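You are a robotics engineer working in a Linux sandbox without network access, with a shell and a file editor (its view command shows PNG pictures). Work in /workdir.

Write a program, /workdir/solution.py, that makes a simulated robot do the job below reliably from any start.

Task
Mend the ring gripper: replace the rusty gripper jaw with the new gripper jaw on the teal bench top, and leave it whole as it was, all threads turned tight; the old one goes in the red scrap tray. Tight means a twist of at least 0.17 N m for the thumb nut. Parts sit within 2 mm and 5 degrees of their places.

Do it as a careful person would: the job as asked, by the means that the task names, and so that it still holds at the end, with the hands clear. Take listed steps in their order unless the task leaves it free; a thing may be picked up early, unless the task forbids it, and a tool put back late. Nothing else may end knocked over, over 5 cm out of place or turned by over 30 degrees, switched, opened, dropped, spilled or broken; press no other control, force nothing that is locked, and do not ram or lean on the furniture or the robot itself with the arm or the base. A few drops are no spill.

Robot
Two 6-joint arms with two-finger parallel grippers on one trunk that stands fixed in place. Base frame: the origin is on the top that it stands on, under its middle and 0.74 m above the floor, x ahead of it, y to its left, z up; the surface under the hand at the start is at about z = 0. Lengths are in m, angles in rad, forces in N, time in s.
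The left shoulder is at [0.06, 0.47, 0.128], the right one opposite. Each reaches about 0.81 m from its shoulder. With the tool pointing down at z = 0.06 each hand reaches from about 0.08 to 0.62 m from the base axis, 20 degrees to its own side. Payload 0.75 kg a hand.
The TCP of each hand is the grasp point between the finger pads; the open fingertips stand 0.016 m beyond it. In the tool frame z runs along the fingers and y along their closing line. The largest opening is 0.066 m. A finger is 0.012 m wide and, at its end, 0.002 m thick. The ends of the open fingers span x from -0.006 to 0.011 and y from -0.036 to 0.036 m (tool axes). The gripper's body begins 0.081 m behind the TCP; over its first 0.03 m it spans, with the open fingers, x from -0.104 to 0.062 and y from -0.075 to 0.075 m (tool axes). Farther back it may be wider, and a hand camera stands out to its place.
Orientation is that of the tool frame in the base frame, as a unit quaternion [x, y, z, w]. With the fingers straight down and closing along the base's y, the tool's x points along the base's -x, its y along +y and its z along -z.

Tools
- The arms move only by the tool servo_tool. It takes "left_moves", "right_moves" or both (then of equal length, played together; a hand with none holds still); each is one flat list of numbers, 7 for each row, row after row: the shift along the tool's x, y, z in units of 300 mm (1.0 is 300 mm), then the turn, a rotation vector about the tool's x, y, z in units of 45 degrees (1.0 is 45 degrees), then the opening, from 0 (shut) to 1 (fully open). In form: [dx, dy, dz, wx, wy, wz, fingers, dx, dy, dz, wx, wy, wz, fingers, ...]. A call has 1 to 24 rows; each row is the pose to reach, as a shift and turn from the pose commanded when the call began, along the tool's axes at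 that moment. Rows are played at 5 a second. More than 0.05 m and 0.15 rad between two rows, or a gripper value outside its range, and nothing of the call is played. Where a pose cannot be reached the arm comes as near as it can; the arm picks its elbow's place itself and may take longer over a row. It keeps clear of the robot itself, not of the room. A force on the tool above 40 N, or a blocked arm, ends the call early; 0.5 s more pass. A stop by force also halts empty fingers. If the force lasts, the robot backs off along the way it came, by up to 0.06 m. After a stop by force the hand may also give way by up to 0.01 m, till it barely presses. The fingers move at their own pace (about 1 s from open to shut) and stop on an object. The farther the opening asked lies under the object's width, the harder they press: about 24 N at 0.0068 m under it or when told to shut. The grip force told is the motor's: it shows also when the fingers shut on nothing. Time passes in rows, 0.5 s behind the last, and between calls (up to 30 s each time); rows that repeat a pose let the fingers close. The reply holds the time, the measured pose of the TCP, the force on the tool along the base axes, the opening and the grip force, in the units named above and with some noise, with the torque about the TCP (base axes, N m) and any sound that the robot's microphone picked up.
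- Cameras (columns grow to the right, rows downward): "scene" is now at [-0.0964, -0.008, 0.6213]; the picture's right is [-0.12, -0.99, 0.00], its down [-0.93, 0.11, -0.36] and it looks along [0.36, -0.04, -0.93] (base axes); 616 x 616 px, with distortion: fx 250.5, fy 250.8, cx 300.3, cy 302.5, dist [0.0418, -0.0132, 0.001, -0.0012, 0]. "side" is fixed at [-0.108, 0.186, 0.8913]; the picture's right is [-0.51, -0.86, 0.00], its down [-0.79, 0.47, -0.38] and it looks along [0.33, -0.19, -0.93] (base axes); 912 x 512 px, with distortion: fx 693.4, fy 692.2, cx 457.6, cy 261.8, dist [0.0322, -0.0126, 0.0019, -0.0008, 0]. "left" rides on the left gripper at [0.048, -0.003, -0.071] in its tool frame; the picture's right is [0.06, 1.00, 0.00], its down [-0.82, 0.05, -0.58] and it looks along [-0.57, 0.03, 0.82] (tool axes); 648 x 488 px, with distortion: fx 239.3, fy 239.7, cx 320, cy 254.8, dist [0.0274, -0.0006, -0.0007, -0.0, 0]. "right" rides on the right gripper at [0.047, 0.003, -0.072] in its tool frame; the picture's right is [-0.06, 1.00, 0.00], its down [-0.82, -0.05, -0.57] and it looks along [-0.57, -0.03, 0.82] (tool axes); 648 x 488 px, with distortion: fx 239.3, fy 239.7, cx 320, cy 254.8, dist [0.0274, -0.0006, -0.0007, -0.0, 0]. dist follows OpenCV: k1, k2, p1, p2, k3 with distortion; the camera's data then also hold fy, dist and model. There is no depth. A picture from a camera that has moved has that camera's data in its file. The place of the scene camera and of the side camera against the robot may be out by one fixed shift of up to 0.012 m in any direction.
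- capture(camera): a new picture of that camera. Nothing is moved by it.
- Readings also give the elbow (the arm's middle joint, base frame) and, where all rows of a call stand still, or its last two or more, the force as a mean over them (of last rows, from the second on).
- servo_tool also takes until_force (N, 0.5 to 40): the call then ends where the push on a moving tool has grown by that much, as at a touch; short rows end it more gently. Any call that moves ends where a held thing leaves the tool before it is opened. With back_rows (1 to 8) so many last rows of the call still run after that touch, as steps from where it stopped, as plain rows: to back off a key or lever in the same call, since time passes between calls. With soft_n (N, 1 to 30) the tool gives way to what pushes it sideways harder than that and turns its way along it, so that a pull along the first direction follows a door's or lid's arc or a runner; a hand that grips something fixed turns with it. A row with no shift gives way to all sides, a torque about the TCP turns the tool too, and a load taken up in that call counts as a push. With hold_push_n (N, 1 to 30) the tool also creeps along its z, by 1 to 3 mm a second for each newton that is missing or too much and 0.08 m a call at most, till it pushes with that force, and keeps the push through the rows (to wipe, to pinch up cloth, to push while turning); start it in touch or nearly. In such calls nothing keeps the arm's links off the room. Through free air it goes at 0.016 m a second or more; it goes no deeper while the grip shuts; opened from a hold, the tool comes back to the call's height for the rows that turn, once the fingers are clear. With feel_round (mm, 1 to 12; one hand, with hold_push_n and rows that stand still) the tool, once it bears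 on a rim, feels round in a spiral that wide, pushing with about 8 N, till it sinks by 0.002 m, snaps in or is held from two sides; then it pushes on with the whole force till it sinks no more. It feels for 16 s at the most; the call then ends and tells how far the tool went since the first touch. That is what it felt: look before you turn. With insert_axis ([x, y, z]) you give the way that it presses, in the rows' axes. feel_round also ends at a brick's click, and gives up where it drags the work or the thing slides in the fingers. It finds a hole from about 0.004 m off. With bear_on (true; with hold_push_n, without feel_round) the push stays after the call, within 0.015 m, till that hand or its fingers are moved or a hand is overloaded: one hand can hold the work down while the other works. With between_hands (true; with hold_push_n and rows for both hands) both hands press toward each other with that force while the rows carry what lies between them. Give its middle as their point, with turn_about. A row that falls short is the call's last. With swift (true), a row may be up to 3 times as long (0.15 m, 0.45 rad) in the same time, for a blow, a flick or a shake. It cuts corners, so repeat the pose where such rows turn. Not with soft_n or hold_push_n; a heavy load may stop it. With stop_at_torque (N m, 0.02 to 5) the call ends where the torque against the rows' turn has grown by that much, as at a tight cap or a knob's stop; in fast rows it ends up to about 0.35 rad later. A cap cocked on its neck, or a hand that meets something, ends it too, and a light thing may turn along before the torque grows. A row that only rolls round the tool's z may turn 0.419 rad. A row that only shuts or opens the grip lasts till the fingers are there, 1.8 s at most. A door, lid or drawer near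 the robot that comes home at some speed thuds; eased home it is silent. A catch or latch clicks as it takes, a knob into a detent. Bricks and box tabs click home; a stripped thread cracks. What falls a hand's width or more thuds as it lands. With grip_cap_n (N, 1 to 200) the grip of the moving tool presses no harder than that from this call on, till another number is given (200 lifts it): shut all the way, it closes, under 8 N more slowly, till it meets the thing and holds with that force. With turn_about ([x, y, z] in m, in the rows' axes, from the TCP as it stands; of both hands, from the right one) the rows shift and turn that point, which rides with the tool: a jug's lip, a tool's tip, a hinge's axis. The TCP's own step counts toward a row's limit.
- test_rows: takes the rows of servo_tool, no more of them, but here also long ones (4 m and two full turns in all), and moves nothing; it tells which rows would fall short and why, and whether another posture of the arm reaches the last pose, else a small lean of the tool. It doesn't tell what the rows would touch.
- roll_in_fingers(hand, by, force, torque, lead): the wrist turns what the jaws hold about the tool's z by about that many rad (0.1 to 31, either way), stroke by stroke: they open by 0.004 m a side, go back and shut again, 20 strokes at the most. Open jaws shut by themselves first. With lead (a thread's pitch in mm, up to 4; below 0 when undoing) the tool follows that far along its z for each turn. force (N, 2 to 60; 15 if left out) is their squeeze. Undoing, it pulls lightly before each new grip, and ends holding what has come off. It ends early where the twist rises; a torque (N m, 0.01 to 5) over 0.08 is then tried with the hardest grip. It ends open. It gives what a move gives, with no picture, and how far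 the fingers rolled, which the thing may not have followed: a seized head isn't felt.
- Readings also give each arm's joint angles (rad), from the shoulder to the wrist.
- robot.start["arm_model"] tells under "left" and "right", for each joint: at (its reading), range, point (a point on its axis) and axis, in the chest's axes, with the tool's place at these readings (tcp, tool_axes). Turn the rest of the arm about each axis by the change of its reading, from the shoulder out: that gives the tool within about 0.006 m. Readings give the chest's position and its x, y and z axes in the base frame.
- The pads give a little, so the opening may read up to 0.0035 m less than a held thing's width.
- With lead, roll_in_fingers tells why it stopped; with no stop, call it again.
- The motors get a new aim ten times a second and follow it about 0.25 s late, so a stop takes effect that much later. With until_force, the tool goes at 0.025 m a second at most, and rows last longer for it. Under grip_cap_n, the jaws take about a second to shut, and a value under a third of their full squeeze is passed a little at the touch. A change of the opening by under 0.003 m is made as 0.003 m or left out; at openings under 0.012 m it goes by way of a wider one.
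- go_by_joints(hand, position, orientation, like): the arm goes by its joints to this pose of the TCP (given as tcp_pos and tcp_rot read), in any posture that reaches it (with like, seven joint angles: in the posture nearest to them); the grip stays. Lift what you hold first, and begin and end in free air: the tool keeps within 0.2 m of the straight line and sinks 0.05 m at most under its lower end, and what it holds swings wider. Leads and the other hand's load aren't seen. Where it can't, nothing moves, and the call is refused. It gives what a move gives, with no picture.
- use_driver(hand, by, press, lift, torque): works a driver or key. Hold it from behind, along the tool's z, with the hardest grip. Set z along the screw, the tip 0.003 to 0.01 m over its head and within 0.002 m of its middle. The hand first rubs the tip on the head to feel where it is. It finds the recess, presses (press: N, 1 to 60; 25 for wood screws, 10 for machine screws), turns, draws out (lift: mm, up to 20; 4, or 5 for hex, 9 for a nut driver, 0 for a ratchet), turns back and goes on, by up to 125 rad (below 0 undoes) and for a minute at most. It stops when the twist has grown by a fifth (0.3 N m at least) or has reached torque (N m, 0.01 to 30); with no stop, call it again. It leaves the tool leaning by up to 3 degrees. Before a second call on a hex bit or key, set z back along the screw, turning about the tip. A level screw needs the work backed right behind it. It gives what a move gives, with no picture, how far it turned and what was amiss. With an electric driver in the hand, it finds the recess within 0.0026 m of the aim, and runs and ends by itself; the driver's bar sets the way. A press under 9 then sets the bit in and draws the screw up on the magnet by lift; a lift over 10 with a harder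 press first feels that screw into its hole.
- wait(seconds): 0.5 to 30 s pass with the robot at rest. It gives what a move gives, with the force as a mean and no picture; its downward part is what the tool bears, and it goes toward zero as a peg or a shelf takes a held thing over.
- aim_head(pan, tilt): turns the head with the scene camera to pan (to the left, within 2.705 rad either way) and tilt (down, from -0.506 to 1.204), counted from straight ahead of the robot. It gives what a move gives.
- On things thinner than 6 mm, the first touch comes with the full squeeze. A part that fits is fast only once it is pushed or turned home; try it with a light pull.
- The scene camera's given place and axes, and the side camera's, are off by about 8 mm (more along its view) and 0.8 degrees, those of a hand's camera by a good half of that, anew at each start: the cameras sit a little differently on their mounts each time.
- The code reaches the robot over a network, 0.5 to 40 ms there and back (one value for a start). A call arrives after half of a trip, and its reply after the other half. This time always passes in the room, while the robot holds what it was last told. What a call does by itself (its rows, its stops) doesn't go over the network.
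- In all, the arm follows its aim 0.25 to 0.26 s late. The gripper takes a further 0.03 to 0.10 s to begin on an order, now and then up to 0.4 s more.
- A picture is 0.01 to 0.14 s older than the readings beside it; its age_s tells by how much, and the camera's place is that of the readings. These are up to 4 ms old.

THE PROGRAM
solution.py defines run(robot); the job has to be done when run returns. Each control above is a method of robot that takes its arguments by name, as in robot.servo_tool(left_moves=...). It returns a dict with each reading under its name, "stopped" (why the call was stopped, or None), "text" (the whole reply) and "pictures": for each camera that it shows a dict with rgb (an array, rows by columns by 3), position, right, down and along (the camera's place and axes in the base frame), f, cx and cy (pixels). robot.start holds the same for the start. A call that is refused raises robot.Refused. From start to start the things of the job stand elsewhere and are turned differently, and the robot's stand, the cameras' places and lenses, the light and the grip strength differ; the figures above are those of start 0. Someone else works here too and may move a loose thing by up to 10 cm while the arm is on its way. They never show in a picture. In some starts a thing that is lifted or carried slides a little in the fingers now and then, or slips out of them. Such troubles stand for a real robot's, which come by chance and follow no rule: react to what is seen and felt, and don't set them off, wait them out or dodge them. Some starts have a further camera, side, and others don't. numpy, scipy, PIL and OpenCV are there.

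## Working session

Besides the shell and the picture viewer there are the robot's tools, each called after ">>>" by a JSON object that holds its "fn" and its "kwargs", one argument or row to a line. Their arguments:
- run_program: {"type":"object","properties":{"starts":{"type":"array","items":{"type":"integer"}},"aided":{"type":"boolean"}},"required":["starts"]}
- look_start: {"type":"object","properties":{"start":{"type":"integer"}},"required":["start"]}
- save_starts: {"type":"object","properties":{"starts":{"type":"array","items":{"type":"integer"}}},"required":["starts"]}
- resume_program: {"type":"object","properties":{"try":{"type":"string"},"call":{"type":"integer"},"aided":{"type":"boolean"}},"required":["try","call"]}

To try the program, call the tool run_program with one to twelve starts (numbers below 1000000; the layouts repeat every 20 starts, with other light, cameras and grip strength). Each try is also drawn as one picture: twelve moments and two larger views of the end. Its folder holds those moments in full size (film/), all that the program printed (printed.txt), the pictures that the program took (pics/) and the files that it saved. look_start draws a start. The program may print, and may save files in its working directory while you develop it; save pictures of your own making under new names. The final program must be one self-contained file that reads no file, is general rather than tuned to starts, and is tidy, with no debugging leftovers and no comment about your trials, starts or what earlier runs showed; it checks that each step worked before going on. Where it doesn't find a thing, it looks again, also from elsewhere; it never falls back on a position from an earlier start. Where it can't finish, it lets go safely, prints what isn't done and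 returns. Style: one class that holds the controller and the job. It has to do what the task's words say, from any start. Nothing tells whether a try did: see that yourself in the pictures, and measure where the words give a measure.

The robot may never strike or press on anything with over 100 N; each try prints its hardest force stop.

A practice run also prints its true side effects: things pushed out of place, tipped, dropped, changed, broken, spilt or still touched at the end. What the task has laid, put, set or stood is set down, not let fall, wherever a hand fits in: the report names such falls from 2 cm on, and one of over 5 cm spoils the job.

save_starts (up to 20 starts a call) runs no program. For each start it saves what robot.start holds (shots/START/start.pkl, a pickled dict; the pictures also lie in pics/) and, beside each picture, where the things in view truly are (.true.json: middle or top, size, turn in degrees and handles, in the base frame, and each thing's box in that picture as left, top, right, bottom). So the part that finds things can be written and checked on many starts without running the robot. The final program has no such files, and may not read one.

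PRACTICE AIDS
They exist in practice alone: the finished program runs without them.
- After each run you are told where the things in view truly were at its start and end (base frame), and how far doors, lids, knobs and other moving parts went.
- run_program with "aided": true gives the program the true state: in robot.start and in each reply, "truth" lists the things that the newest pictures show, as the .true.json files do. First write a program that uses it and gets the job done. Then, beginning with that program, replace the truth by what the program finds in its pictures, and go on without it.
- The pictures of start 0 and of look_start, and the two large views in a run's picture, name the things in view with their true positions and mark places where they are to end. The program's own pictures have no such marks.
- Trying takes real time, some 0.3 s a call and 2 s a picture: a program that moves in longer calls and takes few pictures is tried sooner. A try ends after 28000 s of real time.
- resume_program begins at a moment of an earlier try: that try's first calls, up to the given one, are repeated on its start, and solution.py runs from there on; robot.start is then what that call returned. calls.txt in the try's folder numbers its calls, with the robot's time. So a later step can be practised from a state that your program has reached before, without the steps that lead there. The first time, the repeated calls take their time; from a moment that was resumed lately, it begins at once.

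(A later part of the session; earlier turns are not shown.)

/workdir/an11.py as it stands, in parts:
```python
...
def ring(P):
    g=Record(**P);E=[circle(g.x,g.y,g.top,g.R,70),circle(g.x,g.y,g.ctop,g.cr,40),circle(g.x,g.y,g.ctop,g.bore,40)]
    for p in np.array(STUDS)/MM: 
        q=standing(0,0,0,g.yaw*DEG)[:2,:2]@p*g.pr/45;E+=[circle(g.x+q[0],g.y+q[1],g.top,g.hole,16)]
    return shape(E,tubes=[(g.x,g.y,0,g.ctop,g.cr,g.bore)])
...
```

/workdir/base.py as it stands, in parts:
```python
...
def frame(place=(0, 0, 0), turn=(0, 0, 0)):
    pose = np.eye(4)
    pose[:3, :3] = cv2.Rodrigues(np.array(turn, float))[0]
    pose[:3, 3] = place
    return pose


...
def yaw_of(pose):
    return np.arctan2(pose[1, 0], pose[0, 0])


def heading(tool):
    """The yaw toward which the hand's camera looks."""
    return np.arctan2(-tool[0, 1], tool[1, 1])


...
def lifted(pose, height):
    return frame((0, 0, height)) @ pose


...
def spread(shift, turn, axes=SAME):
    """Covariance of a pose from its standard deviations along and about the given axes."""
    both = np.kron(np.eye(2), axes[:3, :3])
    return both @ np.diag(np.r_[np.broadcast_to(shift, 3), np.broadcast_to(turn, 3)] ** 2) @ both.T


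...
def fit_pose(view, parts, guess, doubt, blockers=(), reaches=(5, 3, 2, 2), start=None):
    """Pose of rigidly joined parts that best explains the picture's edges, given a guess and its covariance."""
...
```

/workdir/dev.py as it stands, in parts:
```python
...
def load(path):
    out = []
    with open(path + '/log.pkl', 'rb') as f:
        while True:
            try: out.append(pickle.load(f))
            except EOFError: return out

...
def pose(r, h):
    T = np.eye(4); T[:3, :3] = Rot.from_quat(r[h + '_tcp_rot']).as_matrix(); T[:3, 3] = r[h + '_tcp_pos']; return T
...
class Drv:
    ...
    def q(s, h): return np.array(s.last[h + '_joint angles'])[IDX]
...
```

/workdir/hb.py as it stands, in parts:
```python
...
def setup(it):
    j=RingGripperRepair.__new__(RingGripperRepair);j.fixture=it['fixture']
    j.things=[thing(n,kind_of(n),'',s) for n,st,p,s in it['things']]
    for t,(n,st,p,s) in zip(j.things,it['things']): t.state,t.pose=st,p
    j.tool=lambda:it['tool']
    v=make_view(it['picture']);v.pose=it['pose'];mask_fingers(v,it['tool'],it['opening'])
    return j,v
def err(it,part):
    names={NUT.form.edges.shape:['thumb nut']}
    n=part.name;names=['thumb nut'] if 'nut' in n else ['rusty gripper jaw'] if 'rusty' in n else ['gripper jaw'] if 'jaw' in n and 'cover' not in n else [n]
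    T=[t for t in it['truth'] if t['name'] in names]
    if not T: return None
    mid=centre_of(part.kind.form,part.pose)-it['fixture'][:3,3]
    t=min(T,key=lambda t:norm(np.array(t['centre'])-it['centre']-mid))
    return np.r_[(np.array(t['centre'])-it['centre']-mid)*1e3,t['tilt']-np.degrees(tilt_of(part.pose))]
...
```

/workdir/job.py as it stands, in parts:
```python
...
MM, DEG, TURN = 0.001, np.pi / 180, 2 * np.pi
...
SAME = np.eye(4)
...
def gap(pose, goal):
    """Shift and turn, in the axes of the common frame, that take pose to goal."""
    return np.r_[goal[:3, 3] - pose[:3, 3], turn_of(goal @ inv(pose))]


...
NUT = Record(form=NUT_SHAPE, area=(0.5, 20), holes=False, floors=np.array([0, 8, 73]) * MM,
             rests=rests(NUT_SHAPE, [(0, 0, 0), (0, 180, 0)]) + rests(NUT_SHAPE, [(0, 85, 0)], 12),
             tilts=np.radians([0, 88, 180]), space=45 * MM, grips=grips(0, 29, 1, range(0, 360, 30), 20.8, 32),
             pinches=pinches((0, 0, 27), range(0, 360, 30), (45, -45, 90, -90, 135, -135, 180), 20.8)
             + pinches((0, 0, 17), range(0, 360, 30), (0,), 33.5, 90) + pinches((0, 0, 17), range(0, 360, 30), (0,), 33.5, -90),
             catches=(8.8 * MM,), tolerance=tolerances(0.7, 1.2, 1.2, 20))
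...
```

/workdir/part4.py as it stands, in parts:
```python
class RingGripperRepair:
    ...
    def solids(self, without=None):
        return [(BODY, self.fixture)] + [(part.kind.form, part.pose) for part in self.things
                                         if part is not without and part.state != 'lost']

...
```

```bash
cd /workdir && cat > sb.py <<'E'
"""seat test benchmark"""
from hb import *
from dev import load
import glob,multiprocessing as mp
from collections import defaultdict
def test(j,v,part,seat,sd):
    f=fit_pose(v,[(part.kind.form,SAME)],seat,spread(sd*MM,sd*DEG),j.solids(part),(3,2,2));g=gap(seat,f.pose)
    return f.share,f.count,norm(g[:3])*1e3,np.degrees(norm(g[3:5 if part.kind is NUT else 6]))
def one(d):
    L=load(d);centre=[np.r_[t['centre'][:2],0] for t in L[0][2]['truth'] if t['name']=='guard ring'][0];out=[];prev={};M=[]
    for kind,a,b,c in L:
        if kind=='capture': last=b
        elif kind=='mark' and a=='look': M.append(dict(b,picture=last['pictures'][b['hand']],truth=last.get('truth'),centre=centre))
    for i,it in enumerate(M[:200]):
        if any(t[1]=='held' for t in it['things']): continue
        j,v=setup(it)
        for part in j.things:
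            if part.seat is None or part.name in('jaw','rusty jaw') or part.state=='lost' or i<35: continue
            cover=[t for t in j.things if t.name=='jaw cover'][0];ring=[t for t in j.things if t.name=='guard ring'][0]
            if part.name=='new jaw' and cover.state=='home' or part is cover and ring.state=='home': continue
            seat=j.fixture@part.seat
            if norm(it['tool'][:2,3]-seat[:2,3])>.05 or it['tool'][2,3]<seat[2,3]+.05 or norm(part.pose[:2,3]-seat[:2,3])>.01: continue
            old=part.pose;part.pose=seat;e=err(it,part);part.pose=old
            if e is None: continue
            ok=norm(e[:3])<1.8 and e[3]<2;k='nut' if part.kind is NUT else part.name
            if k=='new jaw': k+=' side' if abs(np.sin(heading(it['tool'])-yaw_of(seat)))>.7 else ' along'
            for sd in (.2,.5):
                out.append((k,sd,'good' if ok else 'real bad',test(j,v,part,seat,sd)))
                if ok:
                    for nm,s in (('z2.5',lifted(seat,-2.5*MM)),('z4',lifted(seat,-4*MM)),('t7',seat@frame(turn=(0,7*DEG,0)))): out.append((k,sd,nm,test(j,v,part,s,sd)))
    return out
R=sum(mp.Pool(2).map(one,[d for d in glob.glob('runs/02[34]_*') if d!='runs/024_start10']),[]);G=defaultdict(list)
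for k,sd,c,t in R: G[k,sd,c].append(t)
for k in sorted(G):
    T=np.array(G[k]);q=(2,10,50) if k[2]=='good' else (50,90,98);r=(98,90,50) if k[2]=='good' else (50,10,2)
    print(k,len(T),'share',np.percentile(T[:,0],q).round(2).tolist(),'n',np.percentile(T[:,1],q[0]),'mm',np.percentile(T[:,2],r),'deg',np.percentile(T[:,3],r))
E
python sb.py
```

```text
('guard ring', 0.2, 'good') 126 share [0.84, 0.87, 0.92] n 94.0 mm [0.6 0.6 0.4] deg [0.4 0.2 0.1]
('guard ring', 0.2, 't7') 126 share [0.49, 0.57, 0.61] n 62.0 mm [0.4 0.2 0.1] deg [0.1 0.1 0. ]
('guard ring', 0.2, 'z2.5') 126 share [0.54, 0.63, 0.67] n 77.0 mm [0.6 0.3 0.3] deg [0.1 0.  0. ]
('guard ring', 0.2, 'z4') 126 share [0.35, 0.46, 0.48] n 46.0 mm [0.3 0.1 0.1] deg [0.1 0.1 0. ]
('guard ring', 0.5, 'good') 126 share [0.86, 0.88, 0.93] n 92.0 mm [0.7 0.7 0.5] deg [0.8 0.5 0.4]
('guard ring', 0.5, 't7') 126 share [0.54, 0.61, 0.65] n 70.0 mm [0.6 0.3 0.2] deg [0.7 0.4 0.2]
('guard ring', 0.5, 'z2.5') 126 share [0.91, 0.95, 0.97] n 121.0 mm [2.  1.7 1.6] deg [0.5 0.3 0.2]
('guard ring', 0.5, 'z4') 126 share [0.65, 0.85, 0.9] n 88.5 mm [2.2 0.5 0.3] deg [0.7 0.4 0.2]
('jaw cover', 0.2, 'good') 34 share [0.72, 0.79, 0.82] n 61.98 mm [0.8 0.7 0.3] deg [0.3 0.2 0.1]
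('jaw cover', 0.2, 't7') 34 share [0.38, 0.5, 0.57] n 49.5 mm [0.4 0.2 0.1] deg [0.1 0.1 0. ]
('jaw cover', 0.2, 'z2.5') 34 share [0.54, 0.68, 0.74] n 60.0 mm [0.7 0.4 0.3] deg [0.2 0.1 0.1]
('jaw cover', 0.2, 'z4') 34 share [0.35, 0.44, 0.5] n 37.0 mm [0.3 0.1 0.1] deg [0.2 0.  0. ]
('jaw cover', 0.5, 'good') 34 share [0.72, 0.78, 0.84] n 64.28 mm [0.8 0.7 0.5] deg [1.  0.9 0.4]
('jaw cover', 0.5, 't7') 34 share [0.44, 0.6, 0.63] n 57.0 mm [0.8 0.3 0.2] deg [0.7 0.3 0.2]
('jaw cover', 0.5, 'z2.5') 34 share [0.83, 0.92, 0.93] n 106.5 mm [2.1 1.2 1.1] deg [0.3 0.1 0.1]
('jaw cover', 0.5, 'z4') 34 share [0.63, 0.8, 0.84] n 60.0 mm [1.8 0.7 0.4] deg [0.4 0.1 0.1]
('new jaw along', 0.2, 'good') 35 share [0.58, 0.64, 0.79] n 54.76 mm [0.4 0.3 0.2] deg [0.3 0.2 0.1]
('new jaw along', 0.2, 'real bad') 8 share [0.41, 0.53, 0.6] n 56.0 mm [0.2 0.1 0.1] deg [0.2 0.1 0. ]
('new jaw along', 0.2, 't7') 35 share [0.52, 0.71, 0.73] n 61.0 mm [0.3 0.1 0.1] deg [0.1 0.1 0. ]
('new jaw along', 0.2, 'z2.5') 35 share [0.71, 0.84, 0.91] n 82.0 mm [0.5 0.2 0.2] deg [0.3 0.2 0.2]
('new jaw along', 0.2, 'z4') 35 share [0.6, 0.67, 0.71] n 74.0 mm [0.4 0.2 0.1] deg [0.3 0.1 0. ]
('new jaw along', 0.5, 'good') 35 share [0.63, 0.65, 0.81] n 59.36 mm [0.7 0.6 0.4] deg [0.7 0.6 0.4]
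('new jaw along', 0.5, 'real bad') 8 share [0.51, 0.58, 0.63] n 66.5 mm [0.6 0.5 0.4] deg [0.7 0.3 0.2]
('new jaw along', 0.5, 't7') 35 share [0.56, 0.74, 0.76] n 75.0 mm [0.6 0.2 0.2] deg [0.4 0.2 0.2]
('new jaw along', 0.5, 'z2.5') 35 share [0.77, 0.86, 0.92] n 92.0 mm [0.7 0.4 0.3] deg [0.7 0.4 0.3]
('new jaw along', 0.5, 'z4') 35 share [0.68, 0.77, 0.81] n 86.0 mm [0.8 0.5 0.3] deg [0.7 0.4 0.3]
('new jaw side', 0.2, 'good') 5 share [0.73, 0.76, 0.83] n 46.08 mm [0.3 0.2 0.1] deg [0.2 0.2 0.1]
('new jaw side', 0.2, 't7') 5 share [0.42, 0.6, 0.62] n 26.0 mm [0.1 0.1 0.1] deg [0.1 0.1 0.1]
('new jaw side', 0.2, 'z2.5') 5 share [0.84, 0.88, 0.88] n 52.0 mm [0.5 0.4 0.4] deg [0.4 0.3 0.3]
('new jaw side', 0.2, 'z4') 5 share [0.65, 0.78, 0.8] n 37.0 mm [0.4 0.1 0.1] deg [0.3 0.1 0.1]
('new jaw side', 0.5, 'good') 5 share [0.82, 0.82, 0.84] n 44.8 mm [0.6 0.4 0.2] deg [0.3 0.3 0.3]
('new jaw side', 0.5, 't7') 5 share [0.49, 0.61, 0.62] n 26.0 mm [0.3 0.2 0.2] deg [0.3 0.1 0.1]
('new jaw side', 0.5, 'z2.5') 5 share [0.82, 0.89, 0.9] n 56.0 mm [0.7 0.5 0.5] deg [0.4 0.3 0.3]
('new jaw side', 0.5, 'z4') 5 share [0.73, 0.85, 0.86] n 44.0 mm [0.8 0.3 0.2] deg [0.6 0.4 0.3]
('nut', 0.2, 'good') 165 share [0.65, 0.7, 0.83] n 41.0 mm [0.3 0.2 0.1] deg [0.2 0.1 0.1]
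('nut', 0.2, 't7') 165 share [0.22, 0.3, 0.37] n 15.0 mm [0.1 0.  0. ] deg [0. 0. 0.]
('nut', 0.2, 'z2.5') 165 share [0.7, 0.81, 0.88] n 44.0 mm [0.4 0.2 0.2] deg [0.2 0.1 0.1]
('nut', 0.2, 'z4') 165 share [0.5, 0.75, 0.82] n 32.0 mm [0.5 0.4 0.3] deg [0.3 0.2 0.2]
('nut', 0.5, 'good') 165 share [0.65, 0.71, 0.83] n 41.28 mm [0.5 0.4 0.2] deg [0.5 0.3 0.2]
('nut', 0.5, 't7') 165 share [0.25, 0.34, 0.37] n 18.0 mm [0.4 0.2 0.1] deg [0.3 0.1 0. ]
('nut', 0.5, 'z2.5') 165 share [0.78, 0.87, 0.92] n 49.0 mm [0.8 0.4 0.3] deg [0.2 0.1 0.1]
('nut', 0.5, 'z4') 165 share [0.71, 0.84, 0.88] n 44.0 mm [1.1 0.6 0.5] deg [0.4 0.3 0.3]
```

```bash
cd /workdir && wc -l part*.py job.py && cat build.sh && cat part1.py && cat part2.py
```

```text
   129 part1.py
   438 part2.py
   403 part2_v022.py
   102 part3.py
   895 part4.py
   787 part4_v022.py
  1564 job.py
  4318 total
#!/bin/sh
cd /workdir && cat part1.py part2.py part3.py > base.py && cat base.py part4.py > job.py && python -c "import job" && wc -l job.py
"""Replaces the rusty jaw of the ring gripper.

All places are reckoned in a frame that is tied to the ring gripper as the scene camera first sees it. The
hand cameras measure the arms' errors against it, and every part is measured by fitting its edges.
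"""
import itertools
from functools import partial
from types import SimpleNamespace as Record

import cv2
import numpy as np
from numpy.linalg import inv, norm

MM, DEG, TURN = 0.001, np.pi / 180, 2 * np.pi
HANDS = ('left', 'right')
SAME = np.eye(4)

# ---- The robot ------------------------------------------------------------------------------
JOINTS = [0, 1, 3, 4, 5, 6]                                 # the readings that belong to real joints
FRICTION = np.array([2, 19, 7.0, 1.5, 3.5, 6.0]) * 1e-3     # lag of a moving joint behind its aim
JERK = np.array([1.3, 3, 2.5, 1.5, 2, 2.5]) * 1e-3          # scatter of a joint's small steps
FULL_OPENING, REACH = 66 * MM, (180 * MM, 560 * MM)
FINGER = np.array([[9.1, 0.19, 15.5], [-0.89, -0.11, 14.74],        # corners of a finger's outline:
                   [15.34, 17.73, -20], [-15.8, 3.99, -25]]) * MM   # two at the tip, two farther up
FINGER_BALLS = np.array([(x, radius, z, radius) for z, radius, back, front in (
    (14, 1.5, 0.5, 7.5), (9, 2.2, -1, 8), (4, 3, -2, 8), (-3, 4.5, -3, 8), (-12, 7, -4, 7), (-28, 12, -4, 4),
    (-50, 17, -3, 3)) for x in np.linspace(back, front, 3)]) * MM
HAND_BALLS = np.array([[0, 55, -88, 28], [0, -55, -88, 28], [0, 0, -90, 30], [45, 0, -80, 20], [-45, 0, -125, 26],
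                       [-82, 12, -120, 28], [-82, -12, -120, 28], [0, 0, -150, 40], [0, 0, -200, 45]]) * MM

# ---- The ring gripper, in its own frame -----------------------------------------------------
STUDS = [45 * MM * np.array([np.cos(a), np.sin(a)]) for a in np.radians([90, 210, 330])]
SLOTS = np.radians([30, 150, 270])
JAW_RADIUS, JAW_SEAT, COVER_SEAT, RING_SEAT, NUT_SEAT = 25.5 * MM, 42 * MM, 60 * MM, 65 * MM, 69 * MM
PITCH, THREAD = 1 * MM, 6 * MM
TRAY_FLOOR = 4 * MM

# ---- Ways of working ------------------------------------------------------------------------
MARGIN, OVERHEAD, HOVER = 8 * MM, 15 * MM, 50 * MM          # room kept beside things, over them, and before a grip
LEAN, SLANT = 56 * DEG, 22 * DEG                            # most that the fingers, and their closing line, may tilt
CLEAR, GIVE = 2.5 * MM, 0.010                               # height before a landing; the shoulder's lag at a touch
BENCH_GRID = np.stack(np.meshgrid(np.arange(-20, 60), np.arange(-60, 60), 0), -1)[:, :, 0] * 10 * MM
NUT_GRIP, NUT_OPENING = 104 * MM, 32 * MM                   # height of the tool at a nut; the fingers between strokes
SEATING_TORQUE, TIGHT_TORQUE = 0.10, 0.125                  # a nut meets its seat; the wrist's reading at a tight one

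# ---- Colours, as bounds on log(red / green), log(green / blue) and brightness against the bench's
TINTS = dict(teal=((-1.0, -0.2), (-0.35, 0.3), (0.2, 9)), orange=((0.3, 1.0), (0.55, 2.5), (0.35, 9)),
             red=((0.55, 2.0), (-0.4, 0.35), (0.15, 9)), brass=((-0.6, 0.4), (0.4, 2.5), (0.15, 9)),
             rust=((0.2, 0.8), (0.1, 0.7), (0.1, 0.9)), steel=((-0.17, 0.17), (-0.2, 0.2), (0.65, 9)))


class Trouble(Exception):
    """A step of the job did not work."""


# ---- Poses ----------------------------------------------------------------------------------
def frame(place=(0, 0, 0), turn=(0, 0, 0)):
    pose = np.eye(4)
    pose[:3, :3] = cv2.Rodrigues(np.array(turn, float))[0]
    pose[:3, 3] = place
    return pose


def standing(x, y, z=0.0, yaw=0.0):
    return frame((x, y, z), (0, 0, yaw))


def pointing_down(place, yaw):
    """Tool pose with the fingers down and the hand's camera looking toward yaw."""
    return frame(place, (0, 0, yaw)) @ np.diag([-1.0, 1, -1, 1])


def turn_of(pose):
    r = pose[:3, :3]
    axis = np.array([r[2, 1] - r[1, 2], r[0, 2] - r[2, 0], r[1, 0] - r[0, 1]]) / 2
    sine, cosine = norm(axis), (np.trace(r) - 1) / 2
    if cosine < -0.9:
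        return cv2.Rodrigues(r)[0].ravel()
    return axis * (np.arctan2(sine, cosine) / sine if sine > 1e-9 else 1)


def yaw_of(pose):
    return np.arctan2(pose[1, 0], pose[0, 0])


def heading(tool):
    """The yaw toward which the hand's camera looks."""
    return np.arctan2(-tool[0, 1], tool[1, 1])


def tilt_of(pose):
    return np.arccos(np.clip(pose[2, 2], -1, 1))


def wrapped(angle, period=TURN):
    return (angle + period / 2) % period - period / 2


def gap(pose, goal):
    """Shift and turn, in the axes of the common frame, that take pose to goal."""
    return np.r_[goal[:3, 3] - pose[:3, 3], turn_of(goal @ inv(pose))]


def nudged(pose, step):
    moved = frame(turn=step[3:]) @ pose
    moved[:3, 3] = pose[:3, 3] + step[:3]
    return moved


def lifted(pose, height):
    return frame((0, 0, height)) @ pose


def tipped(pose, tilt):
    """The pose turned about a level axis through its origin till it has this tilt."""
    axis = np.cross((0, 0, 1), pose[:3, 2])
    return nudged(pose, np.r_[0, 0, 0, axis / max(norm(axis), 1e-9) * (tilt - tilt_of(pose))])


def placed(pose, points):
    return np.asarray(points) @ pose[:3, :3].T + pose[:3, 3]


def spread(shift, turn, axes=SAME):
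    """Covariance of a pose from its standard deviations along and about the given axes."""
    both = np.kron(np.eye(2), axes[:3, :3])
    return both @ np.diag(np.r_[np.broadcast_to(shift, 3), np.broadcast_to(turn, 3)] ** 2) @ both.T


# ---- Shapes: edges to look for in pictures, and solids that hide them -------------------------
def circle(x, y, z, radius, count, dark=0):
    """Edge points as rows of place, direction and darker side (1 inside, -1 outside, 0 unknown)."""
    a = np.arange(count) * TURN / count
    zero = np.zeros(count)
    return np.c_[x + radius * np.cos(a), y + radius * np.sin(a), zero + z, -np.sin(a), np.cos(a), zero, zero + dark]


def line(start, end, count, dark=0):
    start, way = np.array(start, float), np.subtract(end, start)
    along = (np.arange(count)[:, None] + 0.5) / count
    return np.c_[start + way * along, np.tile(np.r_[way / norm(way), dark], (count, 1))]


def rectangle(x0, x1, y0, y1, z, pitch, margin):
    corners = np.array([(x0, y0, z), (x1, y0, z), (x1, y1, z), (x0, y1, z)], float)
    sides = []
    for start, end in zip(corners, np.roll(corners, -1, 0)):
        length = norm(end - start)
        trim = (end - start) * margin / length
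        sides.append(line(start + trim, end - trim, max(2, round((length - 2 * margin) / pitch))))
    return np.vstack(sides)


def box_edges(x0, x1, y0, y1, z0, z1):
    uprights = [line((x, y, z0 + 1), (x, y, z1 - 1), int((z1 - z0) / 1.5)) for x in (x0, x1) for y in (y0, y1)]
    return np.vstack([rectangle(x0, x1, y0, y1, z1, 0.9, 0.8)] + uprights)


def shape(edges, tubes=(), boxes=(), rounds=()):
    """Takes millimetres. A tube is x, y, z0, z1, outer and inner radius; a box is x0, x1, y0, y1, z0, z1.

    Tubes and boxes hide what lies behind them; rounds (x, y, z0, z1, radius) are cylinders seen by their outline.
    """
    edges = np.vstack(edges)
    edges[:, :3] *= MM
    corners = [circle(x, y, z, outer, 12)[:, :3] for x, y, z0, z1, outer, _ in tubes for z in (z0, z1)]
    corners += [list(itertools.product(box[:2], box[2:4], box[4:])) for box in boxes]
    return Record(edges=edges, tubes=np.reshape(tubes, (-1, 6)) * MM, boxes=np.reshape(boxes, (-1, 6)) * MM,
                  rounds=np.reshape(rounds, (-1, 5)) * MM, corners=np.vstack(corners or [edges[:, :3] / MM]) * MM)


def outline(form, eye):
    """The edges of a shape, with the outlines of its rounds as they look from eye."""
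    edges = [form.edges]
    for x, y, z0, z1, radius in form.rounds:
        low, high = (circle(x, y, z, radius, int(12 + 1400 * radius)) for z in (z0, z1))
        facing = ((eye - low[:, :3])[:, :2] * (low[:, :2] - (x, y))).sum(1) > 0
        edges += [high[facing != (eye[2] > z1)], low[facing != (eye[2] < z0)]]
        bearing, distance = np.arctan2(eye[1] - y, eye[0] - x), np.hypot(eye[0] - x, eye[1] - y)
        if distance > 1.5 * radius:
            for a in bearing + np.arccos(radius / distance) * np.array([-1, 1]):
                foot = np.array([x + radius * np.cos(a), y + radius * np.sin(a), 0])
                edges.append(line(foot + (0, 0, z0), foot + (0, 0, z1), int((z1 - z0) / (3 * MM)) + 1))
    return np.vstack(edges)


def hidden(points, eye, form, skin=0.25 * MM):
    """Which points a shape hides from eye; all in the shape's frame."""
    ray = eye - points
    ray[np.abs(ray) < 1e-9] = 1e-9
    covered = np.zeros(len(points), bool)
    for x, y, z0, z1, outer, inner in form.tubes:
        cuts = (np.array([[z0 + skin], [z1 - skin]]) - points[:, 2]) / ray[:, 2]
        enter, leave = np.maximum(cuts.min(0), 0), np.minimum(cuts.max(0), 1)
        start, way = points[:, :2] - (x, y), ray[:, :2]
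        nearest = np.clip(-(start * way).sum(1) / (way * way).sum(1), enter, leave)
        radii = norm(start + way * np.array([nearest, enter, leave])[..., None], axis=2)
        covered |= (leave > enter) & (radii[0] < outer - skin) & (radii.max(0) > inner + skin * (inner > 0))
    for box in form.boxes:
        cuts = (np.array([box[0::2] + skin, box[1::2] - skin])[:, None] - points) / ray
        covered |= np.minimum(cuts.max(0).min(1), 1) > np.maximum(cuts.min(0).max(1), 0)
    return covered


def distance_to(form, points):
    """How far points lie outside a shape's solids (bores count as filled); all in the shape's frame."""
    points = points[:, None]
    tubes, boxes = form.tubes, form.boxes
    aside = norm(points[..., :2] - tubes[:, :2], axis=2) - tubes[:, 4]
    above = np.maximum(points[..., 2] - tubes[:, 3], tubes[:, 2] - points[..., 2])
    beyond = np.concatenate([np.stack([aside, above, np.minimum(aside, 0)], 2),
                             np.maximum(points - boxes[:, 1::2], boxes[:, 0::2] - points)], 1)
    return (norm(np.maximum(beyond, 0), axis=2) + np.minimum(beyond.max(2), 0)).min(1)


def body_shape():
    studs = np.array(STUDS) / MM
    screws = itertools.product((-54.3, 54.3), (-68.4, 68.4))
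    posts = [(x, y, *size) for x, y in studs for size in ((49.6, 60, 6), (60, 76.8, 3))]
    return shape([rectangle(-66.4, 66.4, -80.44, 80.44, 9.4, 4, 8), circle(0, 0, 49.6, 55.05, 70)]
                 + [circle(x, y, 11.9, 5.15, 12, 1) for x, y in screws],
                 tubes=[(0, 0, 9.4, 49.6, 55.05, 0)] + [(*post, 0) for post in posts],
                 boxes=[(-66.4, 66.4, -80.44, 80.44, 0, 9.4)], rounds=posts)


def flange_shape(thickness, height, collar, bore):
    return shape([circle(0, 0, height, bore, 36), circle(0, 0, height, collar, 36)]
                 + [circle(x, y, thickness, 3.35, 24) for x, y in np.array(STUDS) / MM],
                 tubes=[(0, 0, 0, thickness, 55, bore), (0, 0, 0, height, collar, bore)],
                 rounds=[(0, 0, 0, thickness, 55)])


def nut_shape():
    return shape([circle(0, 0, 34, 2.9, 12, 1), circle(0, 0, 34, 10.67, 28), circle(0, 0, 0, 2.9, 12, 1)],
                 tubes=[(0, 0, 22.2, 34, 10.7, 0), (0, 0, 0, 22.2, 6.5, 0)],
                 rounds=[(0, 0, 22.2, 33, 10.87), (0, 0, 0, 22.2, 6.55)])


def jaw_shape():
    blocks = [(-16.5, 16.5, -7, 7, 0, 17.7), (-16.5, -9.5, -5, 5, 17.7, 39.8), (-16.5, -11.5, -4, 4, 39.8, 48)]
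    return shape([box_edges(*block) for block in blocks] + [rectangle(-16.5, 16.5, -7, 7, 0, 1.2, 0.8)], boxes=blocks)


def tray_shape():
    walls = [(-65, -61, -50, 50), (61, 65, -50, 50), (-65, 65, -50, -46), (-65, 65, 46, 50)]
    return shape([rectangle(-65, 65, -50, 50, z, 3, 6) for z in (0, 30)], boxes=[(*wall, 0, 30) for wall in walls])


def centre_of(form, pose):
    return placed(pose, (form.corners.min(0) + form.corners.max(0)) / 2)


def grounded(form, pose):
    """The pose shifted so that the shape lies on the bench, with its middle over the origin."""
    return frame(-np.r_[centre_of(form, pose)[:2], placed(pose, form.corners)[:, 2].min()]) @ pose


def grips(x, height, ahead, yaws, width, opening):
    """Holds on an upright part that put its point x this far along the tool's x; millimetres and degrees."""
    return [Record(pose=pointing_down((x * MM, 0, height * MM), yaw * DEG) @ frame((-ahead * MM, 0, 0)),
                   width=width * MM, opening=opening * MM, rank=0) for yaw in yaws]


def pinches(point, yaws, leans, width, sideways=0):
    """Holds with the finger tips at a point of a fallen part; the less they lean against it, the better they rank."""
    return [Record(pose=pointing_down(np.array(point) * MM, yaw * DEG) @ frame(turn=(sideways * DEG, 0, 0))
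                   @ frame(turn=(0, lean * DEG, 0)) @ frame((-4 * MM, 0, -9 * MM)),
                   width=width * MM, opening=(width + 10) * MM, rank=abs(lean) + 2 * abs(sideways))
            for yaw in yaws for lean in leans]


def rests(form, turns, step=360):
    """For each way in which a shape can lie, given as a rotation vector, its poses at every step of yaw."""
    return [[grounded(form, frame(turn=(0, 0, yaw * DEG)) @ frame(turn=np.radians(turn))) for yaw in range(0, 360, step)]
            for turn in turns]


def tolerances(aside, up, tilt, yaw):
    return np.r_[aside * MM, aside * MM, up * MM, tilt * DEG, tilt * DEG, yaw * DEG]


def thing(name, what, tint, seat=None):
    """Its state is 'home' in its seat, 'threaded' part way, 'held' in a hand, 'loose' at its pose, or 'lost'."""
    return Record(name=name, kind=what, tint=tint, seat=seat, state='lost' if seat is None else 'home',
                  pose=None, hold=None, held=None, seen=True, fallen=False, misses=0)


BODY, TRAY_SHAPE, NUT_SHAPE, JAW_SHAPE = body_shape(), tray_shape(), nut_shape(), jaw_shape()
MAST_FOOT = shape([circle(0, 0, 35, 52.5, 40)], tubes=[(0, 0, 0, 35, 52.5, 0), (0, 0, 35, 95, 41, 0)])
MAST_POLE = shape([circle(0, 0, 0, 21, 4)], tubes=[(0, 0, z, z + 100, 21, 0) for z in range(0, 500, 100)])
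SHOULDER = shape([circle(0, 0, 0, 115, 4)], tubes=[(0, 0, 0, 30, 115, 0), (0, 0, 30, 170, 75, 0)])
MAST = [(MAST_FOOT, SAME), (MAST_POLE, frame((-0.008, 0, 0.09), (0, -0.24, 0)))]
LEAFLET = shape([line((0, -210, 0), (0, 210, 0), 2)], boxes=[(0, 30, y, y + 105, 0, 300) for y in range(-210, 210, 105)])
LEAFLET_LEAN = 27 * DEG

def flange_kind(form, height, width, opening, catches):
    leaning = [turn for tilt in (9, 20) for turn in circle(0, 0, 0, tilt, 8)[:, :3]]
    return Record(form=form, area=(20, 200), rests=rests(form, [(0, 0, 0)] + leaning), holes=True,
                  floors=np.array([0, 62, 77]) * MM, tilts=[0], space=80 * MM, pinches=[],
                  grips=grips(0, height, 3, (270, 30, 150), width, opening),
                  catches=np.array(catches) * MM, tolerance=tolerances(0.5, 1.2, 0.8, 0.5))


# The kinds of things. area: how large its colour looks (cm2); floors: the heights at which it may come to lie;
# tilts: at which it can be laid down; space: the free radius it needs on the bench; catches: the heights over
# its seat at which it sticks unless it is lined up within its tolerance.
TRAY = Record(form=TRAY_SHAPE, area=(30, 400), rests=rests(TRAY_SHAPE, [(0, 0, 0)], 8), holes=False, floors=[0])
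RING = flange_kind(flange_shape(4, 20, 26, 22.45), 22, 50.6, 66, (19, 11.8))
COVER = flange_kind(flange_shape(5, 24, 22, 18.35), 23, 43, 60, (16.8,))
NUT = Record(form=NUT_SHAPE, area=(0.5, 20), holes=False, floors=np.array([0, 8, 73]) * MM,
             rests=rests(NUT_SHAPE, [(0, 0, 0), (0, 180, 0)]) + rests(NUT_SHAPE, [(0, 85, 0)], 12),
             tilts=np.radians([0, 88, 180]), space=45 * MM, grips=grips(0, 29, 1, range(0, 360, 30), 20.8, 32),
             pinches=pinches((0, 0, 27), range(0, 360, 30), (45, -45, 90, -90, 135, -135, 180), 20.8)
             + pinches((0, 0, 17), range(0, 360, 30), (0,), 33.5, 90) + pinches((0, 0, 17), range(0, 360, 30), (0,), 33.5, -90),
             catches=(8.8 * MM,), tolerance=tolerances(0.7, 1.2, 1.2, 20))
JAW = Record(form=JAW_SHAPE, area=(0.6, 20), holes=False, floors=np.array([0, 8, 43, 50, 60]) * MM,
             rests=rests(JAW_SHAPE, [(0, 0, 0), (90, 0, 0), (-90, 0, 0), (0, 90, 0), (0, -90, 0), (0, 133, 0)], 12),
             tilts=np.radians([0, 90]), space=50 * MM, grips=grips(-2.5, 24, 4, (180, 0), 13.2, 28),
             pinches=pinches((-2.5, 0, 10), (0, 180), (45, -45, 90, -90, 135, -135), 13.2)
             + pinches((0, 0, 10), (90, 270), (1, 45, -45, 90, -90), 32.4),
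             catches=(7.6 * MM,), tolerance=tolerances(0.45, 1.2, 1, 0.7))


# ---- Pictures -------------------------------------------------------------------------------
def make_view(picture):
    pose = np.eye(4)
    pose[:3] = np.c_[picture['right'], picture['down'], picture['along'], picture['position']]
    rgb = np.asarray(picture['rgb'], np.uint8)
    return Record(rgb=rgb, tone=cv2.GaussianBlur(np.sqrt(rgb.astype(np.float32) + 4), (0, 0), 0.5),
                  pose=frame(pose[:3, 3], turn_of(pose)), dist=np.array(picture.get('dist', np.zeros(5))),
                  matrix=np.array([[picture['f'], 0, picture['cx']],
                                   [0, picture.get('fy', picture['f']), picture['cy']], [0, 0, 1]]),
                  blind=np.zeros(rgb.shape[:2], bool), tool=SAME, opening=0.0, slopes=None, colours=None)


def pixels(view, points):
    seen = placed(inv(view.pose), points)
    x, y = np.moveaxis(seen[..., :2] / np.maximum(seen[..., 2:], 1e-3), -1, 0)
    r2 = np.minimum(x * x + y * y, 5)
    k1, k2, p1, p2, k3 = view.dist
    radial = 1 + r2 * (k1 + r2 * (k2 + r2 * k3))
    bent = np.stack([x * radial + 2 * p1 * x * y + p2 * (r2 + 2 * x * x),
                     y * radial + 2 * p2 * x * y + p1 * (r2 + 2 * y * y)], -1)
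    return bent * view.matrix.diagonal()[:2] + view.matrix[:2, 2]


def on_level(view, spots, height):
    """Where the rays through these pixels meet a level plane."""
    flat = cv2.undistortPoints(np.array(spots, float).reshape(-1, 1, 2), view.matrix, view.dist).reshape(-1, 2)
    rays = np.c_[flat, np.ones(len(flat))] @ view.pose[:3, :3].T
    return view.pose[:3, 3] + rays * (height - view.pose[2, 3]) / np.minimum(rays[:, 2:], -1e-3)


def in_sight(view, points, margin=3):
    """Which points the picture takes in; the fingers cannot hide what lies between them."""
    spots, (height, width) = pixels(view, points), view.blind.shape
    inside = ((spots >= margin) & (spots < (width - margin, height - margin))).all(-1)
    between = np.abs(placed(inv(view.tool), points)[..., 1]) < view.opening / 2 - 1 * MM
    inside[inside] = ~view.blind[spots[inside, 1].astype(int), spots[inside, 0].astype(int)] | between[inside]
    return inside


def shown(view, mask, points):
    """Which points are in sight at pixels of the mask."""
    spots, seen = pixels(view, points), in_sight(view, points)
    seen[seen] = mask[spots[seen, 1].round().astype(int), spots[seen, 0].round().astype(int)]
    return seen


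def tinted(view, tint):
    """The pixels of a colour; the teal of the bench sets the picture's colour balance and brightness."""
    if view.colours is None:
        red, green, blue = np.moveaxis(cv2.blur(view.rgb, (3, 3)).astype(np.float32) + 8, -1, 0)
        view.colours = np.stack([np.log(red / green), np.log(green / blue), green], -1)
        bench = view.colours[(view.colours[..., 0] < -0.18) & (np.abs(view.colours[..., 1]) < 0.25)]
        usual = np.median(bench, 0) if len(bench) > 3000 else (-0.36, 0, 130)
        view.colours = (view.colours - (usual[0] + 0.38, usual[1] + 0.04, 0)) / (1, 1, usual[2])
    low, high = np.transpose(TINTS[tint])
    return ((view.colours > low) & (view.colours < high)).all(-1) & ~view.blind


def covered(view, solids, grow=0):
    """The pixels that the convex outlines of [(shape, pose)] cover."""
    mask = np.zeros(view.blind.shape, np.uint8)
    for form, pose in solids:
        corners = placed(pose, form.corners)
        corners = corners[placed(inv(view.pose), corners)[:, 2] > 0.02]
        if len(corners) > 2:
            cv2.fillConvexPoly(mask, cv2.convexHull(pixels(view, corners).round().astype(np.int32)), 1)
    return cv2.dilate(mask, np.ones((2 * grow + 1, 2 * grow + 1), np.uint8)) > 0


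def patches(view, mask, area, height):
    """Places, at this height, of the mask's patches with an area in the given range (cm2); the largest first."""
    mask = cv2.morphologyEx(mask.astype(np.uint8), cv2.MORPH_CLOSE, np.ones((3, 3), np.uint8))
    _, _, stats, centres = cv2.connectedComponentsWithStats(mask)
    if len(centres) < 2:
        return []
    places = on_level(view, centres[1:], height)
    areas = stats[1:, cv2.CC_STAT_AREA] * (100 * placed(inv(view.pose), places)[:, 2] / view.matrix[0, 0]) ** 2
    within = (areas > area[0]) & (areas < area[1]) & (stats[1:, cv2.CC_STAT_AREA] > 8)
    within &= (places[:, 0] > -0.1) & (places[:, 0] < 0.6) & (np.abs(places[:, 1]) < 0.5)
    return list(places[within][np.argsort(-areas[within])])


def visible_edges(view, parts, pose, blockers=()):
    """Edge points of rigidly joined parts [(shape, pose within the whole)] that the view should show."""
    eye, rows = view.pose[:3, 3], []
    for form, within in parts:
        where = pose @ within
        edges = outline(form, placed(inv(where), eye))
        rows.append(np.c_[placed(where, edges[:, :3]), edges[:, 3:6] @ where[:3, :3].T, edges[:, 6]])
    rows = np.vstack(rows)
    rows = rows[in_sight(view, rows[:, :3])]
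    for form, where in [(form, pose @ within) for form, within in parts] + list(blockers):
        back = inv(where)
        rows = rows[~hidden(placed(back, rows[:, :3]), placed(back, eye), form)]
    rows = rows[np.unique(pixels(view, rows[:, :3]) // 2.2 @ (1, 1000), return_index=True)[1]]
    spots = pixels(view, rows[:, :3])
    along = pixels(view, rows[:, :3] + 1e-4 * rows[:, 3:6]) - spots
    across = along[:, ::-1] * (-1, 1) / np.maximum(norm(along, axis=1, keepdims=True), 1e-9)
    return Record(points=rows[:, :3], spots=spots, across=across, dark=rows[:, 6])


def find_edges(view, edges, reach):
    """How far across each expected edge the picture's edge lies, and whether there is one."""
    steps = np.arange(-reach - 1, reach + 1.01, 0.5)
    along = edges.across[:, None, ::-1] * (-1, 1)
    rays = edges.spots[:, None] + steps[:, None] * edges.across[:, None]
    profile = sum(cv2.remap(view.tone, (rays + side * along).astype(np.float32), None, cv2.INTER_LINEAR,
                            borderMode=cv2.BORDER_REPLICATE) for side in (-1, 0, 1)) / 3
    change = profile[:, 2:] - profile[:, :-2]
    strength = norm(change, axis=2)
    middle, steps = strength[:, 1:-1], steps[2:-2]
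    peak = (middle >= strength[:, :-2]) & (middle > strength[:, 2:]) & (middle > 0.25)
    peak &= change[:, 1:-1].sum(2) * edges.dark[:, None] >= 0
    score = peak * np.minimum(middle, 1.2) * np.exp(-(steps / reach) ** 2)
    best, row = score.argmax(1), np.arange(len(score))
    before, top, after = strength[row, best], strength[row, best + 1], strength[row, best + 2]
    offset = steps[best] + 0.25 * (before - after) / np.minimum(before - 2 * top + after, -1e-6)
    found = score.max(1) > 0
    return np.where(found, offset, 0), found


def fit_pose(view, parts, guess, doubt, blockers=(), reaches=(5, 3, 2, 2), start=None):
    """Pose of rigidly joined parts that best explains the picture's edges, given a guess and its covariance."""
    pose = guess if start is None else start
    for reach in reaches:
        edges = visible_edges(view, parts, pose, blockers)
        if len(edges.points) < 8:
            return Record(pose=guess, doubt=doubt, share=0.0, count=0)
        offset, found = find_edges(view, edges, reach)
        pull = np.stack([((pixels(view, edges.points + 1e-5 * axis) - edges.spots) * edges.across).sum(1)
                         for axis in np.eye(3)], 1) / 1e-5
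        slope = np.c_[pull, np.cross(edges.points - pose[:3, 3], pull)]
        drift, step = gap(guess, pose), np.zeros(6)
        for scale in (reach / 2, reach / 3, reach / 5, reach / 5):
            weight = found / (1 + ((offset - slope @ step) / scale) ** 2) / 0.7 ** 2
            knowledge = slope.T @ (slope * weight[:, None]) + inv(doubt)
            step = np.linalg.solve(knowledge, slope.T @ (weight * offset) - inv(doubt) @ drift)
        pose = nudged(pose, step)
    matched = found & (np.abs(offset - slope @ step) < 0.8)
    return Record(pose=pose, doubt=inv(knowledge), share=matched.mean(), count=int(matched.sum()))


def best_shift(view, edges, reach, border=60):
    """The shift in pixels, within reach, that lays the expected edges best on the picture's, and its score."""
    if view.slopes is None:
        smooth = cv2.GaussianBlur(view.tone, (0, 0), 0.9)
        gx, gy = (cv2.Sobel(smooth, -1, *order) / 8 * ~view.blind[..., None] for order in ((1, 0), (0, 1)))
        view.slopes = [np.pad(np.clip(norm(c * gx + s * gy, axis=2) - norm(c * gy - s * gx, axis=2), 0, 0.5), border)
                       for c, s in circle(0, 0, 0, 1, 24)[:12, :2].astype(np.float32)]
    score = np.zeros((2 * reach + 1, 2 * reach + 1), np.float32)
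    ways = np.round(np.arctan2(edges.across[:, 1], edges.across[:, 0]) / (15 * DEG)).astype(int) % 12
    for (u, v), way in zip(edges.spots.round().astype(int) + border - reach, ways):
        score += view.slopes[way][v:v + 2 * reach + 1, u:u + 2 * reach + 1]
    best = np.unravel_index(score.argmax(), score.shape)
    return np.array(best[::-1]) - reach, score.max() / (len(edges.spots) + 20)


def best_fit(view, parts, guesses, doubt, blockers, reach, keep=4):
    """Slides each guess sideways by up to reach pixels onto the picture's edges, and fits the most promising."""
    starts = []
    for guess in guesses:
        edges = visible_edges(view, parts, guess, blockers)
        if len(edges.points) >= 12:
            shift, score = best_shift(view, edges, reach)
            middle = edges.spots.mean(0)
            here, there = on_level(view, [middle, middle + shift], edges.points[:, 2].mean())
            starts.append((score, frame(there - here) @ guess))
    starts.sort(key=lambda start: -start[0])
    fits = [fit_pose(view, parts, start, doubt, blockers) for _, start in starts[:keep]]
    return max(fits, key=merit, default=Record(pose=None, share=0.0, count=0))


def match_holes(view, form, fit, doubt, blockers, span):
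    """A flange's outline tells nothing of its yaw: looks for its holes this far to either side."""
    others = [fit_pose(view, [(form, SAME)], fit.pose @ standing(0, 0, 0, yaw), doubt, blockers, (4, 2, 2))
              for yaw in np.arange(-span, span, 2.5 * DEG)]
    return better(fit, max(others, key=merit), 0.04)


def merit(fit):
    return fit.share * fit.count / (fit.count + 20)


def better(fit, rival, margin):
    return rival if merit(rival) > merit(fit) + margin else fit


def finger_corners(opening, side):
    return (FINGER + (0, opening / 2, 0)) * (1, side, 1)


def finger_shape(opening):
    edges = []
    for side in (1, -1):
        near, far, top, inner = finger_corners(opening, side) / MM
        edges += [line(near + 0.1 * (top - near), near + 0.75 * (top - near), 14, -side),
                  line(near + 0.2 * (far - near), near + 0.8 * (far - near), 5, side),
                  line(far + 0.05 * (inner - far), inner, 16, side)]
    return shape(edges)


def mask_fingers(view, tool, opening):
    """Marks the part of a hand camera's picture that the fingers may cover."""
    mask = np.zeros(view.blind.shape, np.uint8)
    for side in (1, -1):
        near, far, top, inner = pixels(view, placed(tool, finger_corners(opening, side)))
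        shoulder = near + 0.62 * (top - near)
        beyond = (side * 900, -25)
        polygon = [near, shoulder, shoulder + beyond, shoulder + (side * 900, 600), far + 4 * (inner - far), far]
        cv2.fillPoly(mask, [np.round(polygon).astype(np.int32)], 1)
    view.blind, view.tool, view.opening = cv2.dilate(mask, np.ones((7, 7), np.uint8)) > 0, tool, opening


def find_mast(view):
    """Pose of the mast's foot, by its outline against the bench."""
    bench = Record(**vars(view))
    bench.tone = cv2.GaussianBlur(np.dstack([2 * tinted(view, 'teal')] * 3).astype(np.float32), (0, 0), 0.7)
    bench.slopes = None
    fit = best_fit(bench, [(MAST_FOOT, SAME)], [SAME], spread((0.01, 0.01, 0.002), 0.1 * DEG), MAST[1:], 12)
    return standing(*fit.pose[:2, 3]) if fit.share > 0.6 else SAME


def find_leaflet(view, known):
    """Pose of the leaflet's foot line: the nearest long, straight border between the bench and paper."""
    xs, ys = np.arange(0.1, 0.7, 2.5 * MM), np.arange(-0.5, 0.5, 5 * MM)
    grid = np.stack(np.broadcast_arrays(xs[None], ys[:, None], 0.0), -1)
    bench, unknown = shown(view, tinted(view, 'teal'), grid), shown(view, known, grid)
    paper = shown(view, tinted(view, 'steel'), grid) & ~unknown
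    border = grid[:, :-34][(bench | unknown)[:, :-34] & ~bench[:, 1:-33] & paper[:, 2:-32] & ~paper[:, :-34]
                           & ~np.any([bench[:, i:i - 34] for i in range(2, 34)], 0)]
    lines = []
    for yaw in np.radians(np.arange(-45, 46)):
        ahead, along, _ = placed(standing(0, 0, 0, -yaw), border).T
        for distance in np.arange(0.1, 0.7, 4 * MM):
            on_line = np.sort(along[np.abs(ahead - distance) < 5 * MM])
            if len(on_line) > 25:
                lines.append((len(on_line), distance, yaw, on_line[1], on_line[-2]))
    if not lines:
        return None
    nearest = min(one[1] for one in lines)
    _, distance, yaw, low, high = max(one for one in lines if one[1] < nearest + 0.03)
    return standing(0, 0, 0, yaw) @ frame((distance, (low + high) / 2, 0), (0, LEAFLET_LEAN, 0))
```

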